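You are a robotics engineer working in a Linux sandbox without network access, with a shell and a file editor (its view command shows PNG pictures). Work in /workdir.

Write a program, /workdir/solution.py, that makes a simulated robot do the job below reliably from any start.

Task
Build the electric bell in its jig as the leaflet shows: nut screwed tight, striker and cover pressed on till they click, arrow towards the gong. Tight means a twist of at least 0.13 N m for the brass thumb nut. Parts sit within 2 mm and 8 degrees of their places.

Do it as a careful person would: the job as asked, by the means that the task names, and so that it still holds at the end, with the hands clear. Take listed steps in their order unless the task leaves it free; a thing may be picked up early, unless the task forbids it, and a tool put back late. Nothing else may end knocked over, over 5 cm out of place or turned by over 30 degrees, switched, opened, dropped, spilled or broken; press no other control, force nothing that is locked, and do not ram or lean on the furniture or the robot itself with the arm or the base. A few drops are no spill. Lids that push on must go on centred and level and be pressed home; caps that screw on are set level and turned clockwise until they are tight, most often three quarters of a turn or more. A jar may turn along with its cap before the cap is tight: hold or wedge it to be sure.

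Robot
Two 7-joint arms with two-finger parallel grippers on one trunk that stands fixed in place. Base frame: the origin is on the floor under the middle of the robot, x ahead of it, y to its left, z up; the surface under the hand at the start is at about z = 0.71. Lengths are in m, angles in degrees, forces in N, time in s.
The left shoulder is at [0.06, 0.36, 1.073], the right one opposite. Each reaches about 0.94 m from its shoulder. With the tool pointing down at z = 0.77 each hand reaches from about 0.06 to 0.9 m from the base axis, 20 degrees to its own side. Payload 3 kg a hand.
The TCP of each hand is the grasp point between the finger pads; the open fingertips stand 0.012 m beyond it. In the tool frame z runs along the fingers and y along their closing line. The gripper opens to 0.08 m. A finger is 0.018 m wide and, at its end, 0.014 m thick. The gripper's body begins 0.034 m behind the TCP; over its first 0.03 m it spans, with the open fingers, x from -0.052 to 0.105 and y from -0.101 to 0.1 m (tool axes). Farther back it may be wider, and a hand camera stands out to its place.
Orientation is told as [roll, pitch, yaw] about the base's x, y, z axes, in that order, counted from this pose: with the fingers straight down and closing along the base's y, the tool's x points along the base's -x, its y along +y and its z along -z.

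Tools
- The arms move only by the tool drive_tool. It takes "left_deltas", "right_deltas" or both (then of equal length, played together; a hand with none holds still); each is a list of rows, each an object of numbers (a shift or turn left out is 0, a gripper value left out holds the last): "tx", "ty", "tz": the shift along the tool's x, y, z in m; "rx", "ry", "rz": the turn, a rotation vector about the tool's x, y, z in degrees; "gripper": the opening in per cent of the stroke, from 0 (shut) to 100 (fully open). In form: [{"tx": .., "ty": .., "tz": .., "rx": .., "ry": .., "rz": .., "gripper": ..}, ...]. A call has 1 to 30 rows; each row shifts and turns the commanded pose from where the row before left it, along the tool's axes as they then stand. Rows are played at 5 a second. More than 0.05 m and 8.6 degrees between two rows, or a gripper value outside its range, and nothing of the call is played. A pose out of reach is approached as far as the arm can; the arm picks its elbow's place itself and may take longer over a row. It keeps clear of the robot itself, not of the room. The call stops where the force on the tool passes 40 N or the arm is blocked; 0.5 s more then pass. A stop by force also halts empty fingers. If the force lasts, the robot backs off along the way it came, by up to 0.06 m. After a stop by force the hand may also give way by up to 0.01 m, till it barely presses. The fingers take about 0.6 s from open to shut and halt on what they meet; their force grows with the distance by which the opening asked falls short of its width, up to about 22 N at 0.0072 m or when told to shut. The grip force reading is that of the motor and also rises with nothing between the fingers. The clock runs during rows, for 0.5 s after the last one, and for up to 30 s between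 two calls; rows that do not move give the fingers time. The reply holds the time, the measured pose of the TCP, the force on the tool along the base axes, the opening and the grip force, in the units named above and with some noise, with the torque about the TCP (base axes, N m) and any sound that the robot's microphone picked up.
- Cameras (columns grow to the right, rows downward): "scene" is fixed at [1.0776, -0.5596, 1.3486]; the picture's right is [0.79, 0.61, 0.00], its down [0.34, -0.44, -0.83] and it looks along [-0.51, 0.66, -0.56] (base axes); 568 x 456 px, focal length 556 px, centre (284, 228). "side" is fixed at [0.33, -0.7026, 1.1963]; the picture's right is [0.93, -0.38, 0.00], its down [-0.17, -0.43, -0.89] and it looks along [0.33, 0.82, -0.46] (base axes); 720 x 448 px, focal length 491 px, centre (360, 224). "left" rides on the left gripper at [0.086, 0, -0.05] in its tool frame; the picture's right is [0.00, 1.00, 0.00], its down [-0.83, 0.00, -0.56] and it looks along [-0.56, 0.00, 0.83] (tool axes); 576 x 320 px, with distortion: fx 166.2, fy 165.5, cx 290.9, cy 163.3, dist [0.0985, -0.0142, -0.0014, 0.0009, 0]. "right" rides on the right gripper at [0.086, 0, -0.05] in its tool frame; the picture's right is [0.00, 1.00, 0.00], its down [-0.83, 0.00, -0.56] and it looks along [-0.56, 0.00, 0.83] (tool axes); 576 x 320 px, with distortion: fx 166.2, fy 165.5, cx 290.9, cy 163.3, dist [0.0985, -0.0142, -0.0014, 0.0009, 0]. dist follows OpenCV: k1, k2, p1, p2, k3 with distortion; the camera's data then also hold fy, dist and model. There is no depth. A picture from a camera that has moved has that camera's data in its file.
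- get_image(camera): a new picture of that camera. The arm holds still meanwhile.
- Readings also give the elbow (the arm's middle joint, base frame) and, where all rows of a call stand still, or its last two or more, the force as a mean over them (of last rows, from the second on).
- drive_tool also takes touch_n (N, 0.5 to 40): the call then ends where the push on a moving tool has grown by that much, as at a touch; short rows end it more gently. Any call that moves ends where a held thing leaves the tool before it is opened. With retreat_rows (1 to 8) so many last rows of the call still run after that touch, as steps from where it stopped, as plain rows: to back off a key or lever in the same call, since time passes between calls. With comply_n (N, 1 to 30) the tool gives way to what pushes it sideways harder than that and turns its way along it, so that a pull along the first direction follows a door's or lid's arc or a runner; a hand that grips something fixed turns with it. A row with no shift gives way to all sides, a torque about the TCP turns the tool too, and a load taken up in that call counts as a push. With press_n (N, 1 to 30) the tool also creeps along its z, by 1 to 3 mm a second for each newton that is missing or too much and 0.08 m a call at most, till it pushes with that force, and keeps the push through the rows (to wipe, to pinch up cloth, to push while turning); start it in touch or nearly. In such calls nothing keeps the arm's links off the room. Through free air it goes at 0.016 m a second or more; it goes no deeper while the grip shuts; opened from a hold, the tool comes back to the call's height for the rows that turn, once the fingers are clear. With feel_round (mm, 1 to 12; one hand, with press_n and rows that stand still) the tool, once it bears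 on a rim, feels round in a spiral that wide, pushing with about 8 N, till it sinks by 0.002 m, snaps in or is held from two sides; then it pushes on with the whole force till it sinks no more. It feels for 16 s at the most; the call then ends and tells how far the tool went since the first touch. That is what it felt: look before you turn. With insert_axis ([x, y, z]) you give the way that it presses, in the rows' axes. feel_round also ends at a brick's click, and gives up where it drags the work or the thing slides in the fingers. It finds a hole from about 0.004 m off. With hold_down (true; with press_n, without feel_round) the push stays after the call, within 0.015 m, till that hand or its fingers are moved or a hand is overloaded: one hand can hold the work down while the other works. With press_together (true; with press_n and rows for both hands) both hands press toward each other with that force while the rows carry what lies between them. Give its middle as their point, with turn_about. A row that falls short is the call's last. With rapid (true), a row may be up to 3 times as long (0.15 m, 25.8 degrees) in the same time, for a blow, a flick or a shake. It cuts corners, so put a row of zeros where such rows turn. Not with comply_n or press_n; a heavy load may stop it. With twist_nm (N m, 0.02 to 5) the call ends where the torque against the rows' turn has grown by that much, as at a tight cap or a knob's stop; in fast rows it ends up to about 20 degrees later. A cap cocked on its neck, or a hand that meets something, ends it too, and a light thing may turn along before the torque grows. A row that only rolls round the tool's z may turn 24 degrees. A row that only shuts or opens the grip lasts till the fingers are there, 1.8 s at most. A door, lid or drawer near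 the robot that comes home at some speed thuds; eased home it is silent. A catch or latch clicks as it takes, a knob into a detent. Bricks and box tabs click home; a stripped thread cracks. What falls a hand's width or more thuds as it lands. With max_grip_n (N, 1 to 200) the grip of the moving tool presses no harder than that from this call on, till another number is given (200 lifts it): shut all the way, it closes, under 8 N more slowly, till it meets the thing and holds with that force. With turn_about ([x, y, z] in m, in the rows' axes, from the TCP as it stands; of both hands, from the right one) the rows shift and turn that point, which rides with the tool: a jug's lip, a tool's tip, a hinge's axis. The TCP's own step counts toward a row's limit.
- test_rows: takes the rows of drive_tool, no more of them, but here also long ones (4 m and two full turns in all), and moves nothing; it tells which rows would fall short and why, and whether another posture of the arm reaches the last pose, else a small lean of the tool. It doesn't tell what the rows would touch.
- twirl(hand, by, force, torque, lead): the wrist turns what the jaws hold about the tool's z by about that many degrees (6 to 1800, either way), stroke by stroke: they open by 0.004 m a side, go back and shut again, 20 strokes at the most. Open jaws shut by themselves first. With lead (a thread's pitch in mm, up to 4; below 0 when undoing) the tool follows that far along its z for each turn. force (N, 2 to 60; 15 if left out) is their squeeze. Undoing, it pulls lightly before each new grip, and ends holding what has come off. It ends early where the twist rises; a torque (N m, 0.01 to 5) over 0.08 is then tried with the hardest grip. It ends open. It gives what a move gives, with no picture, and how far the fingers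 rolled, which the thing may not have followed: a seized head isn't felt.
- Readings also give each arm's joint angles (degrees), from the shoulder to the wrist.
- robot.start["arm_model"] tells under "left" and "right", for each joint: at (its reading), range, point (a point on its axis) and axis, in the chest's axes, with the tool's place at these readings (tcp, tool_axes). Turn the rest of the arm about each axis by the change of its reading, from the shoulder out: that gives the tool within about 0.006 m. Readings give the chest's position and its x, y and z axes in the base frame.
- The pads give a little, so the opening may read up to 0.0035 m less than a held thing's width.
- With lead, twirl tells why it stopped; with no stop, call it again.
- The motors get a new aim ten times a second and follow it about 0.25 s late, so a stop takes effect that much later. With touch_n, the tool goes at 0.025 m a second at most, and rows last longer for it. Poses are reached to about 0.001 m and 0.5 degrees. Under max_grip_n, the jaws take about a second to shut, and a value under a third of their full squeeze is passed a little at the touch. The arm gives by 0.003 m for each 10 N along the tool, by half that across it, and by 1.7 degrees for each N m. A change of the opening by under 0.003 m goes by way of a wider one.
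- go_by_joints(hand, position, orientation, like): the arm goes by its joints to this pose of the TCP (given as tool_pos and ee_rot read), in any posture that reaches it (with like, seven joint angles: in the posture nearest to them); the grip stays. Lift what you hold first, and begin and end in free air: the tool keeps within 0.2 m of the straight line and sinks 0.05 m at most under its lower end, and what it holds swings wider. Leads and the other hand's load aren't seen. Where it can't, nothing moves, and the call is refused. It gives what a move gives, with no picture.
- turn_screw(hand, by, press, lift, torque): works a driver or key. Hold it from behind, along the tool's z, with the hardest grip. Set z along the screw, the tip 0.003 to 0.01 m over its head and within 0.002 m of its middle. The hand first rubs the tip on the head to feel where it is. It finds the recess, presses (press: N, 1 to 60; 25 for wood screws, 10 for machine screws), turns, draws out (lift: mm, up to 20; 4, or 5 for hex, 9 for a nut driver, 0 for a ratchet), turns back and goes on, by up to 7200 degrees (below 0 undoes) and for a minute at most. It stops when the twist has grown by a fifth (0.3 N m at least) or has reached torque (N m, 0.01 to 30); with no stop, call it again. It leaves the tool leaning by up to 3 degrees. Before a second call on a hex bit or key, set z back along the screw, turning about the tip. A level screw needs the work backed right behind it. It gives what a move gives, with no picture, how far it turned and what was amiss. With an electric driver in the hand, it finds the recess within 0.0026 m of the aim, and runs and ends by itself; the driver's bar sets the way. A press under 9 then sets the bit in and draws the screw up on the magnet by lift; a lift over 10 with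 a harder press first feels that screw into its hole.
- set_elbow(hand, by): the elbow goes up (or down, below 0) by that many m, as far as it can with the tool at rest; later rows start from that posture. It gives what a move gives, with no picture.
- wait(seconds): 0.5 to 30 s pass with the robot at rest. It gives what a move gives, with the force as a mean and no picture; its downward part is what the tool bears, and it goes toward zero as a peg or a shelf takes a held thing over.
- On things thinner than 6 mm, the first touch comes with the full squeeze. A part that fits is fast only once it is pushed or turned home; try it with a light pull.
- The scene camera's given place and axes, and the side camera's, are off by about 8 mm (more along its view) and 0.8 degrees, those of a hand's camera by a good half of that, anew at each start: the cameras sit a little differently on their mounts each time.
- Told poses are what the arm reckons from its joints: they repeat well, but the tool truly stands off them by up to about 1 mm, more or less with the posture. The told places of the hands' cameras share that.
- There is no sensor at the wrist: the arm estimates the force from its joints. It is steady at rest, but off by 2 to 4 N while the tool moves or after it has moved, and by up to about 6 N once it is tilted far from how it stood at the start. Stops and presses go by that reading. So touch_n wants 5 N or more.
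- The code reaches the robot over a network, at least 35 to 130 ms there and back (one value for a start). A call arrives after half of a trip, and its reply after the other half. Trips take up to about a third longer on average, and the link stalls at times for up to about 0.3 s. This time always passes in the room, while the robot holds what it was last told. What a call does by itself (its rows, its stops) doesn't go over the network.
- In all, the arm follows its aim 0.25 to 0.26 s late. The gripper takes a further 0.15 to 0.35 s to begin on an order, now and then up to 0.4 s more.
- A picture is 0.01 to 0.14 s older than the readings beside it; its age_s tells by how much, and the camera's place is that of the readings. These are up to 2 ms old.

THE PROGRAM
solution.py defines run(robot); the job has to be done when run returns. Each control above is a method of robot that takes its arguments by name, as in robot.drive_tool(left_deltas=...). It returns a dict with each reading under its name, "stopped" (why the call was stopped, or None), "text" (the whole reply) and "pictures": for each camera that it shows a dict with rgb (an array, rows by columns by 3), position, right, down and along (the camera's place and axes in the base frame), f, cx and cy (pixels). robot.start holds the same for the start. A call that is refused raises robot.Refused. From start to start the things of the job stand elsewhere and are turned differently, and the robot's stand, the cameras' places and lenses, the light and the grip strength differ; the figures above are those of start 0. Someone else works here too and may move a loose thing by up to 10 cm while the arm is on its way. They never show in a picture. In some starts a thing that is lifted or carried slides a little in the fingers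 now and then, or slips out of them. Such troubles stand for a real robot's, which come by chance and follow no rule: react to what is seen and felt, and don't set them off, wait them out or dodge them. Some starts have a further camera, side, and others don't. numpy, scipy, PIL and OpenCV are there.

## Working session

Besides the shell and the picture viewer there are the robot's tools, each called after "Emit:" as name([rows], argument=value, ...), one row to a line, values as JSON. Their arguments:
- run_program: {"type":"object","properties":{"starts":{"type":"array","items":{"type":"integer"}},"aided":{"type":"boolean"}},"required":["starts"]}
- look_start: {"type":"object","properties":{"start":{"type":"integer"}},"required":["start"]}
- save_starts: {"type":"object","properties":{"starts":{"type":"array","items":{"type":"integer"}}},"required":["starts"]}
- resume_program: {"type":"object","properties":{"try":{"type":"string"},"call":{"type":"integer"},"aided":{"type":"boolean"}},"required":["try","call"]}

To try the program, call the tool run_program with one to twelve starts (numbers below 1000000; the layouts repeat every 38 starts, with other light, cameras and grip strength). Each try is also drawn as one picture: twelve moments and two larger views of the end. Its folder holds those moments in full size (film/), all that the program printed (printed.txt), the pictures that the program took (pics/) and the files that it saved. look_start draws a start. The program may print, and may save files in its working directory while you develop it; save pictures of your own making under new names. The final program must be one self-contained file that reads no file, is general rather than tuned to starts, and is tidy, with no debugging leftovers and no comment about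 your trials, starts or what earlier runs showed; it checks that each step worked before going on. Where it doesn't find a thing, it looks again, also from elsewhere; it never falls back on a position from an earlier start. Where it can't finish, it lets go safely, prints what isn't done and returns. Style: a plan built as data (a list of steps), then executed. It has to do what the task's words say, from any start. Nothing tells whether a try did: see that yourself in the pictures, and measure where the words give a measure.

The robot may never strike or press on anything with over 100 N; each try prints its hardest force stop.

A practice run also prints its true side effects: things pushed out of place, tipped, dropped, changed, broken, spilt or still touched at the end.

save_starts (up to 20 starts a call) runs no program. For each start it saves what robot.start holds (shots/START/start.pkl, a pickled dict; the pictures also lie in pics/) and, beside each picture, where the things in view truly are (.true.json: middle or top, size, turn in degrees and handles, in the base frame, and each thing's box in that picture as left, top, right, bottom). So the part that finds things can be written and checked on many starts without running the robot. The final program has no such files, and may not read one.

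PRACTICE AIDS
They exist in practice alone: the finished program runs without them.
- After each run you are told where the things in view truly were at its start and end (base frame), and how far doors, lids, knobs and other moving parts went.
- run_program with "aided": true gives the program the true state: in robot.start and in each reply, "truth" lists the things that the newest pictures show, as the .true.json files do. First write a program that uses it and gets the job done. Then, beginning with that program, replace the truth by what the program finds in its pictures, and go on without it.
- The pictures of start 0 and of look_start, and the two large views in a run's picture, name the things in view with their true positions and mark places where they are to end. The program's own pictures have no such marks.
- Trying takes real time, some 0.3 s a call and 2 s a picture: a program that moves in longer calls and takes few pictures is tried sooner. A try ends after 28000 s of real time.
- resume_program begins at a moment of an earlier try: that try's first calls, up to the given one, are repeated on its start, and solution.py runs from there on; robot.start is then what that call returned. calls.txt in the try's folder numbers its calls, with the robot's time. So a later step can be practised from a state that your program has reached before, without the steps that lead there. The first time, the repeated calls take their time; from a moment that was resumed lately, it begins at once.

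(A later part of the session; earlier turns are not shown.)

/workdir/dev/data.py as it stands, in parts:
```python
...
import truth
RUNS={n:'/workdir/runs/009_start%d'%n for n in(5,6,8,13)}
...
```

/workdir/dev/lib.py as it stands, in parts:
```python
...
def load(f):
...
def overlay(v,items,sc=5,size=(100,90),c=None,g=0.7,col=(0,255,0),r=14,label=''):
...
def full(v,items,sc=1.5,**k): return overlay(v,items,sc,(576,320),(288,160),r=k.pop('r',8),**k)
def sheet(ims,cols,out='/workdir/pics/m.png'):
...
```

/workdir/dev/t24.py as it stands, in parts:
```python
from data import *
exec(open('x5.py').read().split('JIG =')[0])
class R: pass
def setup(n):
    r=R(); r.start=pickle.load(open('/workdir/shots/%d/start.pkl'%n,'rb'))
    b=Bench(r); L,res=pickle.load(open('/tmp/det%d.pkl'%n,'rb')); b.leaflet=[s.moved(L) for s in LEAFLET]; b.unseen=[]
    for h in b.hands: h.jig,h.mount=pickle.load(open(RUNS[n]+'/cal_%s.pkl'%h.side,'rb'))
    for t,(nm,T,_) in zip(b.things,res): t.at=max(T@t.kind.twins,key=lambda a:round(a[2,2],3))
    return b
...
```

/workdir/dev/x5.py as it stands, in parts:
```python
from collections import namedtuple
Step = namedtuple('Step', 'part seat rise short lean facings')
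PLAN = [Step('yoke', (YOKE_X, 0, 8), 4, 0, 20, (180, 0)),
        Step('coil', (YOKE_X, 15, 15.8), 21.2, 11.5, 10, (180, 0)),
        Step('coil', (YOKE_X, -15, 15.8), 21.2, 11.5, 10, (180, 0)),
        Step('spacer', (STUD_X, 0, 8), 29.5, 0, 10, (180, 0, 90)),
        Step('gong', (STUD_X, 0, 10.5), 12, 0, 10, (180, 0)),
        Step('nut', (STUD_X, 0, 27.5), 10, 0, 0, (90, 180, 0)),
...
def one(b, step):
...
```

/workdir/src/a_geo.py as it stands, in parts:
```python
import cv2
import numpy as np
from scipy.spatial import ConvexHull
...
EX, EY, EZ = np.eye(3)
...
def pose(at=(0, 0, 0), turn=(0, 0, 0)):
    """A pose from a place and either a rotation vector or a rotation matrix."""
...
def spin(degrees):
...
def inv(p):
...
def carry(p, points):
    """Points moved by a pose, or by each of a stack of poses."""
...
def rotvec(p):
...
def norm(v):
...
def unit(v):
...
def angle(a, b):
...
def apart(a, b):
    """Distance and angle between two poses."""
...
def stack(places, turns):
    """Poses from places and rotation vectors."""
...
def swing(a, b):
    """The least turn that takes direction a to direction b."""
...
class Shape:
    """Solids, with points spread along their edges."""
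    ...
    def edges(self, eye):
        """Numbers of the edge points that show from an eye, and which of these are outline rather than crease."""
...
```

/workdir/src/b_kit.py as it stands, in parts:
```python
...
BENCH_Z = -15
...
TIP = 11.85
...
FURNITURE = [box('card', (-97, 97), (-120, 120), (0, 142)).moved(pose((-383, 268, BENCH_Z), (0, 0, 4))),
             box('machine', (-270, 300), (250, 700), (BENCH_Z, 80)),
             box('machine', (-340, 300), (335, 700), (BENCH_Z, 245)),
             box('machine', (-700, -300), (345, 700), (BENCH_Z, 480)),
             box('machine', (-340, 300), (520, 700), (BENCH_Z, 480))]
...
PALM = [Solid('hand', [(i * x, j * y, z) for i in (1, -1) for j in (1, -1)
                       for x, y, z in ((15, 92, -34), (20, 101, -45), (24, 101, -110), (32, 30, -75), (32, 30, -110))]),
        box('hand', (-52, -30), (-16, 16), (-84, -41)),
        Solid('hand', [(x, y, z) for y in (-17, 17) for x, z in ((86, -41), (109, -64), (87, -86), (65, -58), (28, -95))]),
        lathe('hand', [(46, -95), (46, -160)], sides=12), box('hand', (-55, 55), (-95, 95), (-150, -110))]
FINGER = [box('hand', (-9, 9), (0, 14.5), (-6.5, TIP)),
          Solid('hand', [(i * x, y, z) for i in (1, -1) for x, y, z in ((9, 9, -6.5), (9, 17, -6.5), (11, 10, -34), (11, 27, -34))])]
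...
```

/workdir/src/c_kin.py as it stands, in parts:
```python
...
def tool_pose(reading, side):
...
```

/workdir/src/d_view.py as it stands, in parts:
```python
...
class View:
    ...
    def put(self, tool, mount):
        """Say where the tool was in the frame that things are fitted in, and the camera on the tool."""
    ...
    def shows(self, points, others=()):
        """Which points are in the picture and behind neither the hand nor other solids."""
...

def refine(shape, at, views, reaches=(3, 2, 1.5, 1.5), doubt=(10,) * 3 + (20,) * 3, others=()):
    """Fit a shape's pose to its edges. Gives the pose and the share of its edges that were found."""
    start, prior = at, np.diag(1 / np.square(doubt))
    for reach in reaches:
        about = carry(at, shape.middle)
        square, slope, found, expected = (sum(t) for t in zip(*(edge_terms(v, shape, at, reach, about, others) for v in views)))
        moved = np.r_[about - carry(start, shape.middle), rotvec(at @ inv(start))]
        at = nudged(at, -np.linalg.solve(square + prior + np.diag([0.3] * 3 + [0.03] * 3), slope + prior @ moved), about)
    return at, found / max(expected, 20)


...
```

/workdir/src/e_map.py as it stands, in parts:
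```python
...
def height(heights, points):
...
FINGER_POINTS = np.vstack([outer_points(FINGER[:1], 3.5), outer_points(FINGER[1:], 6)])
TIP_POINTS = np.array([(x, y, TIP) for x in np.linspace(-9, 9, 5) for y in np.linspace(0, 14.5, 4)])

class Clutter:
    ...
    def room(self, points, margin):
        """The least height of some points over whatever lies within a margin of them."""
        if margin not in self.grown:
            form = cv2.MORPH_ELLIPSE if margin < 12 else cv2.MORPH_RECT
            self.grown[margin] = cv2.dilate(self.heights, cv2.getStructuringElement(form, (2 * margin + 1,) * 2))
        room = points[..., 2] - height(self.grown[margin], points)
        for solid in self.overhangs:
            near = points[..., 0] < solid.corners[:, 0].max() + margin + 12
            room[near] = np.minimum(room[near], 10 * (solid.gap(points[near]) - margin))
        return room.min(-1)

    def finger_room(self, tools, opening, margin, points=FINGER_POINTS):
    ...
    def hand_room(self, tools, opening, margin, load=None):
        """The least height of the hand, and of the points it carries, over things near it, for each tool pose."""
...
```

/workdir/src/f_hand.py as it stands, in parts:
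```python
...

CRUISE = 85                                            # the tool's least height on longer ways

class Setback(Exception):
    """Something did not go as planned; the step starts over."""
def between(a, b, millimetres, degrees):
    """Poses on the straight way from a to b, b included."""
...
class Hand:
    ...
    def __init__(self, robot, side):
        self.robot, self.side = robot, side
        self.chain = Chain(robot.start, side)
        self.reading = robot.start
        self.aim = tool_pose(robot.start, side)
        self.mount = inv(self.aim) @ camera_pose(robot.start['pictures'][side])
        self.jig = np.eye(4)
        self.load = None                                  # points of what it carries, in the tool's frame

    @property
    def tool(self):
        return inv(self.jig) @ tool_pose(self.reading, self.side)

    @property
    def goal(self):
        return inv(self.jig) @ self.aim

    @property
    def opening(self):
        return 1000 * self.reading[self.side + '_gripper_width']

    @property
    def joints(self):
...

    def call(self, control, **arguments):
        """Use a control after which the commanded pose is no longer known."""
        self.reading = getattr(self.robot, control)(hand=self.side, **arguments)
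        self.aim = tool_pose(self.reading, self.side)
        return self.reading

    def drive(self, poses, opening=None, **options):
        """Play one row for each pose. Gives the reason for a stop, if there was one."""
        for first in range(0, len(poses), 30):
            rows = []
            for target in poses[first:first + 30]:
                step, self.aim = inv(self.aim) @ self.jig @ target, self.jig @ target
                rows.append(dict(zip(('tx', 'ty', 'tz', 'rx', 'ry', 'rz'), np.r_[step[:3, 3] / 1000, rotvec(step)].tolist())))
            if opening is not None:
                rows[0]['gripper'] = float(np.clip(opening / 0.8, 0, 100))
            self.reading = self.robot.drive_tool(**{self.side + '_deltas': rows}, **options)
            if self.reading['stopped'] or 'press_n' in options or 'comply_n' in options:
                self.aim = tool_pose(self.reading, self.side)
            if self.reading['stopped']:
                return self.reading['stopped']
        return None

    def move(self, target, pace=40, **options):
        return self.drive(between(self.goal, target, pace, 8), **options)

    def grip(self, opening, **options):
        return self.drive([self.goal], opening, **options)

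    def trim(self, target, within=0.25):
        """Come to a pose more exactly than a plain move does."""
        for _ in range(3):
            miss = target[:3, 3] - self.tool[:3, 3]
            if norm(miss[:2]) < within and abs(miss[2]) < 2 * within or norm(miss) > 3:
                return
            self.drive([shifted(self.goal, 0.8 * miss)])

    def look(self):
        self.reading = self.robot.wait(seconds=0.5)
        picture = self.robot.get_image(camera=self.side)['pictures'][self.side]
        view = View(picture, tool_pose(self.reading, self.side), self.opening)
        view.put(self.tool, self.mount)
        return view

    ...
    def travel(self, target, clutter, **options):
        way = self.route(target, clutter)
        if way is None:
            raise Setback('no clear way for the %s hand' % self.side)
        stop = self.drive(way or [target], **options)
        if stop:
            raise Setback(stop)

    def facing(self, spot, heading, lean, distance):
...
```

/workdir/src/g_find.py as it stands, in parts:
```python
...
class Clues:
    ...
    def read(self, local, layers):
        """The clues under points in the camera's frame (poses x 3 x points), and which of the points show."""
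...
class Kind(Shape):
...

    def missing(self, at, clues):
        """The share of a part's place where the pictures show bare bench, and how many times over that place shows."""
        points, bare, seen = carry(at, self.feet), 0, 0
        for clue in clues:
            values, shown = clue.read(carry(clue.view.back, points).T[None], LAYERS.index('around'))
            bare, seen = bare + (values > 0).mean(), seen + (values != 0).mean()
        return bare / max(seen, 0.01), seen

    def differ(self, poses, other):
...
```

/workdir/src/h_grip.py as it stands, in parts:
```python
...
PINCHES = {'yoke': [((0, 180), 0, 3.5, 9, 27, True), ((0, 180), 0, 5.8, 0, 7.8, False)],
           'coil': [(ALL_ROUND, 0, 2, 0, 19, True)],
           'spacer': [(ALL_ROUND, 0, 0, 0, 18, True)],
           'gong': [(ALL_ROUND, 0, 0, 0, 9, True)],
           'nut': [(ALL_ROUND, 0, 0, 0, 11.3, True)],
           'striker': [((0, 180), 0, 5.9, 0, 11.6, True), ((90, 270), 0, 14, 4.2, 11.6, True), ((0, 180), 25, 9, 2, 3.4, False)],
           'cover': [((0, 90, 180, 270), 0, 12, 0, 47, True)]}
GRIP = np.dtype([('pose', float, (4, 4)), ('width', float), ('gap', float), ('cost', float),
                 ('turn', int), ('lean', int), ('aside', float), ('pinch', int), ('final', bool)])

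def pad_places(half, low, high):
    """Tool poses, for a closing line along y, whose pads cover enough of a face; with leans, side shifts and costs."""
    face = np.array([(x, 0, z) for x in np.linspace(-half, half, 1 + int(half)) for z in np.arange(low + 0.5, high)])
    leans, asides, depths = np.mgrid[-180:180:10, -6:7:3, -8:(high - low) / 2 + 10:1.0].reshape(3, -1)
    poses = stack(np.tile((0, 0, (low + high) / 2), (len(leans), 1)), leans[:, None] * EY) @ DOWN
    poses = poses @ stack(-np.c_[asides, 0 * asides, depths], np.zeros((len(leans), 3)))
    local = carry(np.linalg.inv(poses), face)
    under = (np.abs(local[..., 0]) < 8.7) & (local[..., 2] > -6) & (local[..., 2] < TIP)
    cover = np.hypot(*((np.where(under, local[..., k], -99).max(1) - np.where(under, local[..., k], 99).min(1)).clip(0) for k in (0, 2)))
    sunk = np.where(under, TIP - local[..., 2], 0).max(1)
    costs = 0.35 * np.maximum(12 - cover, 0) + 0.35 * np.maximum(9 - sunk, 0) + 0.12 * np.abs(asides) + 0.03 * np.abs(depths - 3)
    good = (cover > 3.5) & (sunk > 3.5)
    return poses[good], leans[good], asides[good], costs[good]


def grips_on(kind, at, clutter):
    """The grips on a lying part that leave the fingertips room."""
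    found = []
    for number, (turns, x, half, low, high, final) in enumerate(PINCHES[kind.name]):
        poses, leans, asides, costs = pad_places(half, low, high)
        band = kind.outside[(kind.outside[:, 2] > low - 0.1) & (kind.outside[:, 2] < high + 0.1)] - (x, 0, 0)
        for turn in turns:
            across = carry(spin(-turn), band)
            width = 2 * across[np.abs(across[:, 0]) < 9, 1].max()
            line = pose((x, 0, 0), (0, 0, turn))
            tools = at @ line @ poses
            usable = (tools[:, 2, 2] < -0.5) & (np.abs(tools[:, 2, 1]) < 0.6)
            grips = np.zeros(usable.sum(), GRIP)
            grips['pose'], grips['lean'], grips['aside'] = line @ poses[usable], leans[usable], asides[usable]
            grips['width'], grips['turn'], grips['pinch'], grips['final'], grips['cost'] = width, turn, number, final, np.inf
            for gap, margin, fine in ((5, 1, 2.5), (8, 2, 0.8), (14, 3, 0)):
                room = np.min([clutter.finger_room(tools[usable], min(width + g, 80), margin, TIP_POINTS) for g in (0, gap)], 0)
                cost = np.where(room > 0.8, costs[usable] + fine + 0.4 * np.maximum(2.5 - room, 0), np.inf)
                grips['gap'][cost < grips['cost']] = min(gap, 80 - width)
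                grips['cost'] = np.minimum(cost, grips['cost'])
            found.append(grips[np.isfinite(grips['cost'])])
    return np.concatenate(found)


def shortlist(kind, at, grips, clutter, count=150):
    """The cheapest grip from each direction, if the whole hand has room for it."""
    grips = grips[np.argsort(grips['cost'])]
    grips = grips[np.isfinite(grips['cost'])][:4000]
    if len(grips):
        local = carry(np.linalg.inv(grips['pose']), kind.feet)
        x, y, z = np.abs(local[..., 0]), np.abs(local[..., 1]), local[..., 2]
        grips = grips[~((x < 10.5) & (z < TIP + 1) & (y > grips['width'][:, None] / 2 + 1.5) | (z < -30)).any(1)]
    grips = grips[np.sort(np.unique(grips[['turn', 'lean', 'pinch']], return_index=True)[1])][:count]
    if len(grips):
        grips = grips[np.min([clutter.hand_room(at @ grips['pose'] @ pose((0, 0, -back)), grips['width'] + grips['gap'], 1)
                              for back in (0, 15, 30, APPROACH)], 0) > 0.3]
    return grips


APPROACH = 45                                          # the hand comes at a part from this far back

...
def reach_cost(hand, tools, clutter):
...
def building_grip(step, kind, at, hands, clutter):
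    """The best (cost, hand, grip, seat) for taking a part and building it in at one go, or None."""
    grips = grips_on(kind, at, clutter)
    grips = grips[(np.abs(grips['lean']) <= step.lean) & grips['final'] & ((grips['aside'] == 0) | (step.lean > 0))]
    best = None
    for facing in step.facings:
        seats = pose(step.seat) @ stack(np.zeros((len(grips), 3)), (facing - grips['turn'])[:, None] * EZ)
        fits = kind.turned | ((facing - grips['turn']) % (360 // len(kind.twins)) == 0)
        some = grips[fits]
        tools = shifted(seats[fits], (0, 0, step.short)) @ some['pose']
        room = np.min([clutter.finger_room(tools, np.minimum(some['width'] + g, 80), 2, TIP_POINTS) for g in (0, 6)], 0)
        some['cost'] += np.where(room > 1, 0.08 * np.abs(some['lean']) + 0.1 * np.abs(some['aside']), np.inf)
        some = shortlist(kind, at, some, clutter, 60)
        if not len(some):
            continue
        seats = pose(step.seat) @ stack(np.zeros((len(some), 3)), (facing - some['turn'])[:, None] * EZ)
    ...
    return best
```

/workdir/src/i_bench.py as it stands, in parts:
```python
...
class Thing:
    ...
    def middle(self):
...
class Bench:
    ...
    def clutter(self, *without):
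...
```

```bash
cd /workdir && python3 - <<'E'
import re
def sub(f, a, b, n=1):
    s=open(f).read(); assert s.count(a)>=1, (f,a); open(f,'w').write(s.replace(a,b) if n==0 else s.replace(a,b,n))
sub('src/a_geo.py','import cv2\n','from collections import namedtuple\nfrom functools import lru_cache\n\nimport cv2\n')
# refine: prior in given axes, about a given home pose
sub('src/d_view.py','''def refine(shape, at, views, reaches=(3, 2, 1.5, 1.5), doubt=(10,) * 3 + (20,) * 3, others=()):
    """Fit a shape's pose to its edges. Gives the pose and the share of its edges that were found."""
    start, prior = at, np.diag(1 / np.square(doubt))
''','''def refine(shape, at, views, reaches, doubt, others=(), home=None, axes=np.eye(3)):
    """Fit a shape's pose to its edges, doubting the home pose by so much along and about some axes.

    Gives the pose and the share of its edges that were found."""
    start, axes = at if home is None else home, np.kron(np.eye(2), axes)
    prior = axes @ np.diag(1 / np.square(doubt)) @ axes.T
''')
sub('src/e_map.py',"(2 * margin + 1,) * 2))\n","(2 * margin + 1,) * 2)).astype(np.float16)\n")
s=open('src/f_hand.py').read()
a=s.index('    def drive('); b=s.index('    def look(')
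s=s[:a]+'''    def drive(self, poses, opening=None, **options):
        """Play one row for each pose. Gives the reason for a stop, if there was one."""
        for first in range(0, len(poses), 30):
            aims = [self.aim] + [self.jig @ target for target in poses[first:first + 30]]
            steps = [inv(a) @ b for a, b in zip(aims, aims[1:])]
            rows = [dict(zip(ROW, np.r_[step[:3, 3] / 1000, rotvec(step)].round(7).tolist())) for step in steps]
            if opening is not None:
                rows[0]['gripper'] = float(np.clip(opening / 0.8, 0, 100))
            self.note(self.robot.drive_tool(**{self.side + '_deltas': rows}, **options))
            if not self.reading['stopped'] and 'press_n' not in options:
                self.aim = aims[-1]
            if self.reading['stopped']:
                return self.reading['stopped']
        return None

    def move(self, target, pace=40, **options):
        return self.drive(between(self.goal, target, pace, 8), **options)

    def ease(self, target, pace):
        """Go gently towards a pose, till something is in the way. Gives the distance that is left."""
        for force in (7, 9):
            stop = self.drive(between(self.goal, target, pace, 4), touch_n=force)
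            left = (target - self.tool)[:3, 3] @ target[:3, 2]
            if not stop or left < 1.5:
                break
        return left

    def grip(self, opening):
        return self.drive([self.goal], opening)

    def roll_room(self):
        """How far the wrist can still roll about the tool's z, forwards and backwards."""
        rooms = self.chain.high[6] - self.joints[6], self.joints[6] - self.chain.low[6]
        return rooms if self.chain.axes[6] @ self.chain.tool[:3, 2] > 0 else rooms[::-1]

'''+s[b:]
s=s.replace('''    def call(self, control, **arguments):
        """Use a control after which the commanded pose is no longer known."""
        self.reading = getattr(self.robot, control)(hand=self.side, **arguments)
        self.aim = tool_pose(self.reading, self.side)
        return self.reading
''','''    def note(self, reading):
        """Take in the reply to a move."""
        self.reading, self.aim = reading, tool_pose(reading, self.side)
        self.clicks += any(line.startswith('heard') and ('snap' in line or 'click' in line) for line in reading['text'].splitlines())
''')
s=s.replace('''    @property
    def force(self):
        return np.array(self.reading[self.side + '_wrist_force'])

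''','')
s=s.replace("in the tool's frame\n\n    @property\n    def tool","in the tool's frame\n        self.clicks = 0\n\n    @property\n    def tool")
s=s.replace("CRUISE = 85 ","ROW = 'tx', 'ty', 'tz', 'rx', 'ry', 'rz'\nCRUISE = 85 ")
s=s.replace('''        if stop:
            raise Setback(stop)
''','''        if stop or max(apart(self.tool, target)) > 5:
            raise Setback(stop or 'the %s hand fell short' % self.side)
''')
open('src/f_hand.py','w').write(s)

sub('src/g_find.py','''    def missing(self, at, clues):
        """The share of a part's place where the pictures show bare bench, and how many times over that place shows."""
''','''    def gone(self, at, clues):
        """Whether the pictures show mostly bare bench where a part should be."""
''')
sub('src/g_find.py',"        return bare / max(seen, 0.01), seen\n","        return seen > 0.4 and bare > 0.7 * seen\n")

s=open('src/h_grip.py').read()
s=s.replace("GRIP = np.dtype([('pose', float, (4, 4)), ('width', float)","GRIP = np.dtype([('pose', float, (4, 4)), ('stand', float, (4, 4)), ('width', float)")
s=s.replace('''def pad_places(half, low, high):''','''@lru_cache
def pad_places(half, low, high):''')
s=s.replace('''    local = carry(np.linalg.inv(poses), face)
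    under = (np.abs(local[..., 0]) < 8.7) & (local[..., 2] > -6) & (local[..., 2] < TIP)
    cover = np.hypot(*((np.where(under, local[..., k], -99).max(1) - np.where(under, local[..., k], 99).min(1)).clip(0) for k in (0, 2)))
    sunk = np.where(under, TIP - local[..., 2], 0).max(1)
''','''    x, z = (seen_from(poses, face, k) for k in (0, 2))
    under = (np.abs(x) < 8.7) & (z > -6) & (z < TIP)
    cover = np.hypot(*((np.where(under, k, -99).max(1) - np.where(under, k, 99).min(1)).clip(0) for k in (x, z)))
    sunk = np.where(under, TIP - z, 0).max(1)
''')
s=s.replace("np.linspace(-half, half, 1 + int(half)) for z in np.arange(low + 0.5, high)]","np.linspace(-half, half, 1 + int(half)) for z in np.arange(low + 0.5, high, 1 + (high > 40))]")
s=s.replace('''@lru_cache
def pad_places''','''def seen_from(poses, points, axis):
    """One coordinate of some points in each of many frames."""
    return np.float32(poses[:, :3, axis]) @ np.float32(points.T) - np.float32((poses[:, :3, axis] * poses[:, :3, 3]).sum(1))[:, None]


@lru_cache
def pad_places''')
s=s.replace('''        local = carry(np.linalg.inv(grips['pose']), kind.feet)
        x, y, z = np.abs(local[..., 0]), np.abs(local[..., 1]), local[..., 2]
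        grips = grips[~((x < 10.5) & (z < TIP + 1) & (y > grips['width'][:, None] / 2 + 1.5) | (z < -30)).any(1)]
''','''        x, y, z = (seen_from(grips['pose'], kind.feet, k) for k in range(3))
        grips = grips[~((abs(x) < 10.5) & (z < TIP + 1) & (abs(y) > grips['width'][:, None] / 2 + 1.5) | (z < -30)).any(1)]
''')
s+='''

# ---------------------------------------------------------------- putting a part down where it can be taken better

RIGHTS_ITSELF = {'yoke': 17, 'coil': 26, 'spacer': 22, 'nut': 28, 'gong': 25, 'striker': 12, 'cover': 20}   # from such a tilt
PALM_CORNERS, FINGER_CORNERS = (np.vstack([s.corners for s in solids]) for solids in (PALM, FINGER))


def grounded(kind, turns):
    """Poses with the given turns that stand a part on the floor z = 0, its middle over the origin."""
    stands = turns.copy()
    stands[:, :3, 3] = -turns[:, :3, :3] @ kind.middle
    stands[:, 2, 3] = -(np.float32(turns[:, 2, :3]) @ np.float32(kind.feet.T)).min(1)
    return stands


def standing(kind, grips, up, slack):
    """Poses that stand a part with some direction up, but for a tilt that spares the hand; and whether the hand has room."""
    along = (swing(up, EZ) @ grips['pose'])[:, :3, 2]
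    tilts = unit(np.cross(along, -EZ)) * np.minimum(slack, angle(along, -EZ))[:, None]
    stands = grounded(kind, stack(0 * tilts, tilts) @ swing(up, EZ))
    rise = (stands @ grips['pose'])[:, 2]
    rise[:, 1] = -np.abs(rise[:, 1])
    fingers = (rise[:, :3] @ FINGER_CORNERS.T).min(1) + rise[:, 1] * (grips['width'] / 2 + 4) + rise[:, 3]
    return stands, (fingers > 1.5) & ((rise[:, :3] @ PALM_CORNERS.T).min(1) + rise[:, 3] > 5)


def free_spots(kind, near, clutter):
    """Level spots with room all round for a part, each with a cost."""
    spots = np.mgrid[-220:320:10., -70:220:10., :1].reshape(3, -1).T
    spots[:, 2] = height(clutter.heights, spots).round()
    room = np.zeros(len(spots))
    for level in (0, BENCH_Z):
        flat = (np.abs(clutter.heights - level) < 0.5).astype(np.uint8)
        room = np.maximum(room, height(cv2.distanceTransform(flat, cv2.DIST_L2, 5), spots))
    costs = np.maximum(kind.radius + 35 - room, 0) / 8 + norm(spots - near) / 400 + norm(spots) / 400 - spots[:, 2] / 30
    costs[room < kind.radius + 4] = np.inf
    found = []
    while len(found) < 6 and np.isfinite(costs.min()):
        found.append((costs.min(), spots[costs.argmin()]))
        costs[norm(spots - found[-1][1]) < 45] = np.inf
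    return found


def placing(hand, stand, grip, opening, spots, clutter):
    """The best (cost, pose) for setting a held part down at one of some spots, turned any way."""
    if not spots:
        return np.inf, None
    costs = np.repeat([cost for cost, _ in spots], 12)
    places = np.array([pose(spot) @ spin(turn) @ stand for _, spot in spots for turn in range(0, 360, 30)])
    free = np.min([clutter.hand_room(places @ grip @ pose((0, 0, -back)), opening, 3) for back in (0, 20, APPROACH)], 0) > 0.5
    costs = np.where(free, costs + reach_cost(hand, places @ grip, clutter), np.inf)
    return costs.min(), places[costs.argmin()]


def clearing_move(kind, at, hands, clutter):
    """The best (cost, hand, grip, place) for moving a part into the open, or None.

    The part is stood upright if that can be done, else laid on its side if it is upside down, else left as it lies."""
    grips, spots = grips_on(kind, at, clutter), free_spots(kind, carry(at, kind.middle), clutter)
    rests = [up @ twin[:3, :3].T for up in kind.rests[:, 2, :3] for twin in kind.twins]
    if kind.turned:
        rests = [carry(spin(turn), up) for up in rests for turn in range(0, 360, 30)]
    tops = [up for up in [kind.rests[0, 2, :3], *rests[1:len(kind.twins) * (1 + 11 * kind.turned)]] if abs(up[2]) > 0.9]
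    aims = [(np.unique(np.round(tops, 4), axis=0), RIGHTS_ITSELF[kind.name])]
    if at[2, 2] < -0.5:
        aims.append(([up for up in rests if abs(up[2]) < 0.5], 12))
    aims.append(([max(rests, key=lambda up: up @ at[2, :3])], 8))
    for ups, most in aims:
        some, extra = grips.copy(), np.full(len(grips), np.inf)
        for up in ups:
            for share in (1, 0.7, 0.4, 0):
                stands, fits = standing(kind, grips, up, share * most)
                fits &= 2.5 * share ** 2 < extra
                some['stand'][fits], extra[fits] = stands[fits], 2.5 * share ** 2
        some['cost'] += extra + 0.01 * angle((at @ some['pose'])[:, :3, 2], -EZ)
        some, best = shortlist(kind, at, some, clutter, 80), (np.inf,)
        for hand, extra in hands if len(some) else ():
            costs = some['cost'] + extra + reach_cost(hand, at @ some['pose'], clutter)
            for k in np.argsort(costs)[:5]:
                if costs[k] < best[0]:
                    cost, place = placing(hand, some[k]['stand'], some[k]['pose'], min(some[k]['width'] + 8, 80), spots, clutter)
                    best = min(best, (costs[k] + cost, hand, some[k], place), key=lambda move: move[0])
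        if np.isfinite(best[0]):
            return best
    return None
'''
s=s.replace('''    tops = [up for up in [kind.rests[0, 2, :3], *rests[1:len(kind.twins) * (1 + 11 * kind.turned)]] if abs(up[2]) > 0.9]
    aims = [(np.unique(np.round(tops, 4), axis=0), RIGHTS_ITSELF[kind.name])]
''','''    aims = [(rests[:len(kind.twins)], RIGHTS_ITSELF[kind.name])]
''').replace('''    if kind.turned:
        rests = [carry(spin(turn), up) for up in rests for turn in range(0, 360, 30)]
    aims = [(rests[:len(kind.twins)], RIGHTS_ITSELF[kind.name])]
''','''    aims = [(rests[:len(kind.twins)], RIGHTS_ITSELF[kind.name])]
    if kind.turned:
        rests = [carry(spin(turn), up) for up in rests for turn in range(0, 360, 30)]
''')
open('src/h_grip.py','w').write(s)
E
cd dev && cat > t28.py <<'E'
from t24 import *
for n in map(int,sys.argv[1:]):
    b=setup(n); H=[(h,0) for h in b.hands]
    for st in PLAN:
        t=min([t for t in b.things if t.kind.name==st.part and not t.built],key=lambda t:-t.at[2,2]); out=''
        for k in range(4):
            cl=b.clutter(t); t0=time.time()
            p=building_grip(st,t.kind,t.at,H,cl)
            if p is not None: out+=' direct %.1f'%p[0]; break
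            m=clearing_move(t.kind,t.at,H,cl)
            out+=' [%s tilt %d]'%(t.middle.round(),angle(t.at[:3,2],EZ))
            if m is None: out+=' STUCK'; break
            c,h,g,P=m
            out+=' move c%.1f g%.1f gap%d %s lean %d->%d to %s tilt %d (%.1fs);'%(c,g['cost'],g['gap'],h.side[0],angle((t.at@g['pose'])[:3,2],-EZ),angle((P@g['pose'])[:3,2],-EZ),carry(P,t.kind.middle).round(),angle(P[:3,2],EZ),time.time()-t0)
            rests=[up@tw[:3,:3].T for up in t.kind.rests[:,2,:3] for tw in t.kind.twins]
            if t.kind.turned: rests=[carry(spin(a),u) for u in rests for a in range(0,360,5)]
            up=max(rests,key=lambda u:u@P[2,:3]); R=swing(P[:3,:3]@up,EZ)@P; m_=carry(P,t.kind.middle)
            t.at=pose((m_[0],m_[1],float(height(cl.heights,m_))))@grounded(t.kind,R[None])[0]; t.at=max(t.at@t.kind.twins,key=lambda a:round(a[2,2],3))
        if 'tilt' in out or p[0]>4.5: print(n,st.part,out)
        t.at=pose(st.seat); t.built=True
E
sed -i "s/^exec(open('x5.py').read().split('JIG =')\[0\])/if 'PLAN' not in globals(): exec(open('x5.py').read().split('JIG =')[0])/" t24.py; ls /tmp/det*.pkl | wc -l; cat both.sh; time bash both.sh t28.py
```

```text
16
export OMP_NUM_THREADS=1 OPENBLAS_NUM_THREADS=1; python3 $1 0 5 6 7 8 9 11 13 > /tmp/a.txt 2>&1 & python3 $1 14 17 18 19 25 29 33 37 > /tmp/b.txt 2>&1; wait; cat /tmp/a.txt /tmp/b.txt
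0 coil  [[-218. -127.   -1.] tilt 89] move c1.9 g1.1 gap14 r lean 50->29 to [-140.   10.   12.] tilt 10 (1.1s); direct 2.8
0 nut  [[284.  -7.  -8.] tilt 179] move c5.2 g4.4 gap14 r lean 50->31 to [140.   0.  11.] tilt 98 (1.9s); [[140.   0.  10.] tilt 90] move c4.5 g4.1 gap14 r lean 39->30 to [140.  -0.  10.] tilt 19 (0.7s); direct 1.9
0 striker  [[-204.   74.    7.] tilt 8] move c3.4 g1.5 gap14 r lean 21->38 to [160.   0.  17.] tilt 8 (1.3s); direct 0.1
5 coil  [[-143. -127.   -1.] tilt 90] move c1.8 g1.1 gap14 r lean 51->29 to [-140.   10.   12.] tilt 10 (1.0s); direct 2.8
5 gong  direct 4.9
5 nut  [[259. -14.  -4.] tilt 80] move c5.6 g4.9 gap14 r lean 20->48 to [160. -10.   9.] tilt 11 (0.6s); direct 1.9
6 yoke  [[-244.  130.  -10.] tilt 95] STUCK
6 coil  direct 5.2
7 yoke  [[-205.  132.  -10.] tilt 95] move c5.6 g2.3 gap14 r lean 24->23 to [-70. 170. -10.] tilt 96 (0.4s); [[-70. 170. -10.] tilt 96] move c1.2 g0.2 gap14 l lean 3->3 to [-70. 170. -10.] tilt 96 (0.8s); [[-70. 170. -10.] tilt 96] move c1.2 g0.2 gap14 l lean 3->3 to [-70. 170. -10.] tilt 96 (0.7s); [[-70. 170. -10.] tilt 96] move c1.2 g0.2 gap14 l lean 3->3 to [-70. 170. -10.] tilt 96 (0.7s);
7 coil  direct 7.0
7 spacer  [[309. -32.  -6.] tilt 89] move c5.2 g3.8 gap14 r lean 49->31 to [190.  -0.  10.] tilt 8 (0.5s); direct 0.1
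8 coil  [[-233. -120.   -2.] tilt 90] move c2.3 g1.6 gap14 r lean 9->14 to [-140.   10.   13.] tilt 91 (0.9s); [[-140.   10.   12.] tilt 90] move c4.4 g4.0 gap14 r lean 10->53 to [-140.   10.   14.] tilt 25 (0.7s); direct 2.8
9 coil  [[-171.  138.   -3.] tilt 89] move c2.4 g1.8 gap14 l lean 10->11 to [-140.   40.   12.] tilt 90 (0.7s); [[-140.   40.   12.] tilt 90] move c3.5 g2.4 gap14 l lean 19->51 to [140. -40.  13.] tilt 18 (0.5s); direct 2.8
9 striker  direct 4.9
11 yoke  [[-214.  124.    8.] tilt 21] move c3.0 g0.8 gap14 r lean 31->33 to [150.  30.  15.] tilt 6 (0.8s); direct 0.0
11 coil  direct 6.5
11 striker  [[-216.    7.   12.] tilt 16] move c2.3 g0.5 gap14 r lean 13->38 to [160.   0.  17.] tilt 8 (0.8s); direct 0.1
13 coil  [[-162. -120.   -5.] tilt 0] move c1.2 g0.1 gap14 r lean 0->0 to [-140.    0.   10.] tilt 0 (1.6s); direct 2.8
13 striker  [[-218.   34.    9.] tilt 13] move c2.8 g1.0 gap14 l lean 26->48 to [160.   0.  17.] tilt 8 (0.7s); direct 1.0
14 coil  [[ 10. 126.  -2.] tilt 89] move c1.7 g0.9 gap14 r lean 9->0 to [-140.   40.   12.] tilt 90 (1.0s); [[-140.   40.   12.] tilt 90] move c2.1 g1.7 gap14 l lean 39->31 to [-140.   40.   13.] tilt 18 (0.6s); direct 2.8
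17 yoke  [[-216.  130.  -10.] tilt 96] STUCK
17 coil  [[-211. -117.   -5.] tilt 0] move c0.8 g0.1 gap14 r lean 0->0 to [-140.   10.   10.] tilt 0 (1.5s); direct 2.8
17 coil  [[ -24. -116.   -5.] tilt 0] move c0.8 g0.1 gap14 r lean 0->0 to [-140.   10.   10.] tilt 0 (1.8s); direct 2.8
18 coil  [[-224.   -5.   10.] tilt 0] move c0.8 g0.2 gap14 r lean 10->10 to [-140.   10.   10.] tilt 0 (2.2s); direct 2.8
18 striker  [[-190.   97.    5.] tilt 37] STUCK
19 coil  [[-250.   33.   10.] tilt 0] STUCK
19 coil  [[133. 172.  -1.] tilt 16] move c0.8 g0.2 gap14 r lean 3->19 to [140.  40.  10.] tilt 0 (1.3s); direct 2.8
25 coil  [[-162.  136.   -1.] tilt 90] move c0.7 g0.1 gap14 l lean 10->9 to [-140.   40.   14.] tilt 90 (0.8s); [[-140.   40.   14.] tilt 90] move c0.4 g0.0 gap14 r lean 0->0 to [-140.   40.   14.] tilt 90 (1.1s); [[-140.   40.   14.] tilt 90] move c5.6 g5.0 gap14 r lean 33->34 to [-140.   40.   14.] tilt 25 (1.2s); direct 2.8
29 coil  [[-218.  123.   -2.] tilt 90] STUCK
33 coil  [[-250.  -51.   10.] tilt 0] STUCK
37 coil  [[-237.  142.   -3.] tilt 89] STUCK
real	1m16.102s
user	2m23.384s
sys	0m0.913s
```

```bash
cd /workdir && python3 - <<'E'
s=open('src/h_grip.py').read()
a=s.index('def grips_on'); b=s.index('APPROACH = 45')
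s=s[:a]+'''def grips_on(kind, at, clutter):
    """The grips on a lying part that leave the fingertips and the corners of the hand room."""
    found = []
    for number, (turns, x, half, low, high, final) in enumerate(PINCHES[kind.name]):
        poses, leans, asides, costs = pad_places(half, low, high)
        band = kind.outside[(kind.outside[:, 2] > low - 0.1) & (kind.outside[:, 2] < high + 0.1)] - (x, 0, 0)
        for turn in turns:
            across = carry(spin(-turn), band)
            width = 2 * across[np.abs(across[:, 0]) < 9, 1].max()
            grips = np.zeros(len(poses), GRIP)
            grips['pose'], grips['lean'], grips['aside'] = pose((x, 0, 0), (0, 0, turn)) @ poses, leans, asides
            grips['width'], grips['turn'], grips['pinch'], grips['final'], grips['cost'] = width, turn, number, final, costs
            rise = at[2, :3] @ grips['pose'][:, :3, :3]
            grips = grips[(rise[:, 2] < -0.45) & (np.abs(rise[:, 1]) < 0.7)]
            side, out, ahead = (seen_from(grips['pose'], kind.feet, k) for k in range(3))
            grips = grips[~((abs(side) < 10.5) & (ahead < TIP + 1) & (abs(out) > width / 2 + 1.5) | (ahead < -30)).any(1)]
            grips = grips[clutter.room(carry(at @ grips['pose'], PALM_CORNERS), 7) > 1.3]
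            extra = np.full(len(grips), np.inf)
            for gap, margin, fine in ((5, 1, 2.5), (8, 2, 0.8), (14, 3, 0)):
                room = np.min([clutter.finger_room(at @ grips['pose'], min(width + g, 80), margin, TIP_POINTS) for g in (0, gap)], 0)
                cost = np.where(room > 0.8, fine + 0.4 * np.maximum(2.5 - room, 0), np.inf)
                grips['gap'][cost < extra] = min(gap, 80 - width)
                extra = np.minimum(cost, extra)
            grips['cost'] += extra
            found.append(grips[np.isfinite(extra)])
    return np.concatenate(found)


def shortlist(at, grips, clutter, count=60):
    """The cheapest grip from each direction, if the whole hand has room for it; so many at most."""
    grips = grips[np.argsort(grips['cost'])[:np.isfinite(grips['cost']).sum()]]
    grips = grips[np.sort(np.unique(grips[['turn', 'lean', 'pinch']], return_index=True)[1])]
    kept = grips[:0]
    for first in range(0, len(grips), count):
        some = grips[first:first + count]
        rooms = [clutter.hand_room(at @ some['pose'] @ pose((0, 0, -back)), some['width'] + some['gap'], 1) for back in (0, 15, 30, APPROACH)]
        kept = np.concatenate([kept, some[np.min(rooms, 0) > 0.3]])
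        if len(kept) >= count:
            break
    return kept


'''+s[b:]
s=s.replace("shortlist(kind, at, some, clutter, 60)","shortlist(at, some, clutter)").replace("shortlist(kind, at, some, clutter, 80)","shortlist(at, some, clutter)")
s=s.replace("PALM_CORNERS, FINGER_CORNERS = (np.vstack([s.corners for s in solids]) for solids in (PALM, FINGER))\n","")
s=s.replace("np.mgrid[-180:180:10, -6:7:3,","np.mgrid[-180:180:5, -6:7:3,")
open('src/h_grip.py','w').write(s)
s=open('src/e_map.py').read()
s=s.replace("TIP_POINTS = ","PALM_CORNERS, FINGER_CORNERS = (np.vstack([s.corners for s in solids]) for solids in (PALM, FINGER))\nTIP_POINTS = ",1)
open('src/e_map.py','w').write(s)
E
cd dev; time bash both.sh t28.py
```

```text
0 coil  [[-218. -127.   -1.] tilt 89] move c1.9 g1.1 gap14 r lean 50->29 to [-140.   10.   12.] tilt 10 (1.1s); direct 2.7
0 nut  [[284.  -7.  -8.] tilt 179] move c5.2 g4.4 gap14 r lean 50->31 to [140.   0.  11.] tilt 98 (2.1s); [[140.   0.  10.] tilt 90] move c4.5 g4.1 gap14 r lean 39->30 to [140.  -0.  10.] tilt 19 (0.6s); direct 1.9
0 striker  [[-204.   74.    7.] tilt 8] move c2.7 g0.8 gap14 r lean 26->43 to [160.   0.  17.] tilt 8 (0.9s); direct 0.1
5 coil  [[-143. -127.   -1.] tilt 90] move c1.8 g1.1 gap14 r lean 51->29 to [-140.   10.   12.] tilt 10 (1.0s); direct 2.7
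5 nut  [[259. -14.  -4.] tilt 80] move c5.3 g4.6 gap14 r lean 25->43 to [160. -10.   9.] tilt 11 (0.6s); direct 1.9
6 yoke  [[-244.  130.  -10.] tilt 95] STUCK
6 coil  direct 5.1
7 yoke  [[-205.  132.  -10.] tilt 95] move c5.6 g2.3 gap14 r lean 24->23 to [-70. 170. -10.] tilt 96 (0.3s); [[-70. 170. -10.] tilt 96] move c1.2 g0.2 gap14 l lean 3->3 to [-70. 170. -10.] tilt 96 (0.7s); [[-70. 170. -10.] tilt 96] move c1.2 g0.2 gap14 l lean 3->3 to [-70. 170. -10.] tilt 96 (0.7s); [[-70. 170. -10.] tilt 96] move c1.2 g0.2 gap14 l lean 3->3 to [-70. 170. -10.] tilt 96 (0.7s);
7 coil  direct 7.0
7 spacer  [[309. -32.  -6.] tilt 89] move c5.2 g3.8 gap14 r lean 49->31 to [190.  -0.  10.] tilt 8 (0.6s); direct 0.1
8 coil  [[-233. -120.   -2.] tilt 90] move c6.1 g5.3 gap14 r lean 23->48 to [-140.   10.   14.] tilt 25 (1.0s); direct 2.7
9 coil  [[-171.  138.   -3.] tilt 89] move c2.4 g1.8 gap14 l lean 10->11 to [-140.   40.   12.] tilt 90 (0.9s); [[-140.   40.   12.] tilt 90] move c2.9 g1.6 gap14 l lean 24->46 to [190.   0.  13.] tilt 18 (0.9s); direct 2.7
9 striker  direct 4.9
11 yoke  [[-214.  124.    8.] tilt 21] move c2.3 g1.0 gap14 r lean 35->38 to [150.  30.  15.] tilt 6 (0.7s); direct 0.0
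11 coil  direct 6.5
11 striker  [[-216.    7.   12.] tilt 16] move c2.1 g0.3 gap14 r lean 8->33 to [160.   0.  17.] tilt 8 (0.6s); direct 0.1
13 coil  [[-162. -120.   -5.] tilt 0] move c1.2 g0.1 gap14 r lean 0->0 to [-140.    0.   10.] tilt 0 (3.1s); direct 2.7
13 striker  [[-218.   34.    9.] tilt 13] move c2.6 g0.7 gap14 r lean 11->33 to [160.   0.  17.] tilt 8 (0.8s); direct 0.1
14 coil  [[ 10. 126.  -2.] tilt 89] move c1.7 g0.9 gap14 r lean 9->0 to [-140.   40.   12.] tilt 90 (1.1s); [[-140.   40.   12.] tilt 90] move c2.1 g1.7 gap14 l lean 39->31 to [-140.   40.   13.] tilt 18 (0.9s); direct 2.7
17 yoke  [[-216.  130.  -10.] tilt 96] STUCK
17 coil  [[-211. -117.   -5.] tilt 0] move c0.8 g0.1 gap14 r lean 0->0 to [-140.   10.   10.] tilt 0 (2.4s); direct 2.7
17 coil  [[ -24. -116.   -5.] tilt 0] move c0.8 g0.1 gap14 r lean 0->0 to [-140.   10.   10.] tilt 0 (2.3s); direct 2.7
18 coil  [[-224.   -5.   10.] tilt 0] move c0.8 g0.2 gap14 r lean 10->10 to [-140.   10.   10.] tilt 0 (2.2s); direct 2.7
18 striker  [[-190.   97.    5.] tilt 37] STUCK
19 coil  [[-250.   33.   10.] tilt 0] move c0.9 g0.3 gap14 l lean 15->14 to [-140.   20.   10.] tilt 0 (2.1s); direct 2.7
19 coil  [[133. 172.  -1.] tilt 16] move c0.8 g0.1 gap14 r lean 1->14 to [140.  40.  10.] tilt 0 (1.2s); direct 2.7
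25 coil  [[-162.  136.   -1.] tilt 90] move c0.7 g0.1 gap14 l lean 5->4 to [-140.   40.   14.] tilt 90 (0.9s); [[-140.   40.   14.] tilt 90] move c1.8 g1.4 gap14 r lean 54->24 to [-140.   40.   12.] tilt 10 (0.6s); direct 2.7
29 coil  [[-218.  123.   -2.] tilt 90] move c5.9 g5.2 gap5 r lean 22->21 to [-140.   40.   12.] tilt 90 (0.8s); [[-140.   40.   12.] tilt 90] move c3.8 g2.7 gap14 l lean 14->48 to [140.  10.  14.] tilt 25 (1.0s); direct 2.7
33 coil  [[-250.  -51.   10.] tilt 0] move c1.1 g0.4 gap14 l lean 25->24 to [-140.   20.   10.] tilt 0 (2.1s); direct 2.7
37 coil  [[-237.  142.   -3.] tilt 89] STUCK
real	1m15.959s
user	2m29.582s
sys	0m0.762s
```

```bash
cd /workdir/dev && cat > t29.py <<'E'
from t24 import *
ims=[]
for n,name,x in ((6,'yoke',-244),(7,'yoke',-205),(17,'yoke',-216),(18,'striker',-190),(37,'coil',-237),(29,'coil',-218)):
    b=setup(n); t=min([t for t in b.things if t.kind.name==name],key=lambda t:abs(t.middle[0]-x)); k=t.kind
    order=[s.part for s in PLAN]
    for o in b.things:
        if o.kind.name in order and order.index(o.kind.name)<order.index(name): o.at=None
    cl=b.clutter(t); g=grips_on(k,t.at,cl); s=shortlist(t.at,g,cl)
    print(n,name,t.middle,'z axis',t.at[:3,2],'y axis',t.at[:3,1],len(g),len(s),[int(np.isfinite(reach_cost(h,t.at@s['pose'],cl)).sum()) if len(s) else 0 for h in b.hands], 'leans',np.unique(g['lean']) if name=='yoke' else '')
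    print('   near:',[(o.kind.name,o.middle.round()) for o in b.things if o is not t and o.at is not None and norm(o.middle-t.middle)<110], 'leaflet x',b.leaflet[0].corners[:,0].max().round(),b.leaflet[0].corners[:,1].max().round())
    vs=[load(f) for f in sorted(glob.glob(RUNS[n]+'/v*.pkl'))]
    for v in vs:
        j,m=pickle.load(open(RUNS[n]+'/cal_%s.pkl'%v.side,'rb')); v.put(inv(j)@v.told,m)
    vs=[v for v in vs if v.shows(t.middle[None])[0]]
    v=min(vs,key=lambda v:abs(norm(v.eye-t.middle)-200)+angle(v.eye-t.middle,EZ)*2)
    ims.append(overlay(v,[(k,t.at),(Shape(FURNITURE[:2]+b.leaflet,4),np.eye(4))],sc=2.4,size=(260,200),r=9,label=str(n)))
sheet(ims,3)
E
python3 t29.py
```

```text
6 yoke [-243.62  129.78   -9.65] z axis [-0.36  0.93 -0.1 ] y axis [0.93 0.36 0.01] 62 1 [0, 0] leans [-120 -115 -110 -105 -100  135]
   near: [] leaflet x -276.0 97.0
7 yoke [-205.04  131.68   -9.53] z axis [-0.41  0.91 -0.09] y axis [0.91 0.41 0.02] 144 5 [1, 0] leans [-120 -115 -110 -105 -100  -95   95  100  105  110  115  120  125  130  135]
   near: [('striker', array([-128.,   79.,    0.])), ('coil', array([-224.,   37.,   10.]))] leaflet x -268.0 110.0
17 yoke [-215.9   130.26   -9.87] z axis [ 0.36  0.93 -0.12] y axis [ 0.93 -0.36 -0.01] 0 0 [0, 0] leans []
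   near: [('cover', array([-117.,   96.,   24.]))] leaflet x -269.0 104.0
18 striker [-190.12   96.9     4.72] z axis [0.03 0.61 0.79] y axis [ 0.19 -0.78  0.6 ] 0 0 [0, 0] leans 
   near: [] leaflet x -270.0 81.0
37 coil [-237.28  141.89   -2.94] z axis [-0.36  0.93  0.01] y axis [-0.02  0.   -1.  ] 232 8 [0, 0] leans 
   near: [] leaflet x -274.0 108.0
29 coil [-218.39  123.14   -2.5 ] z axis [ 0.19  0.98 -0.01] y axis [ 0.98 -0.19 -0.05] 246 3 [1, 0] leans 
   near: [] leaflet x -278.0 84.0
```

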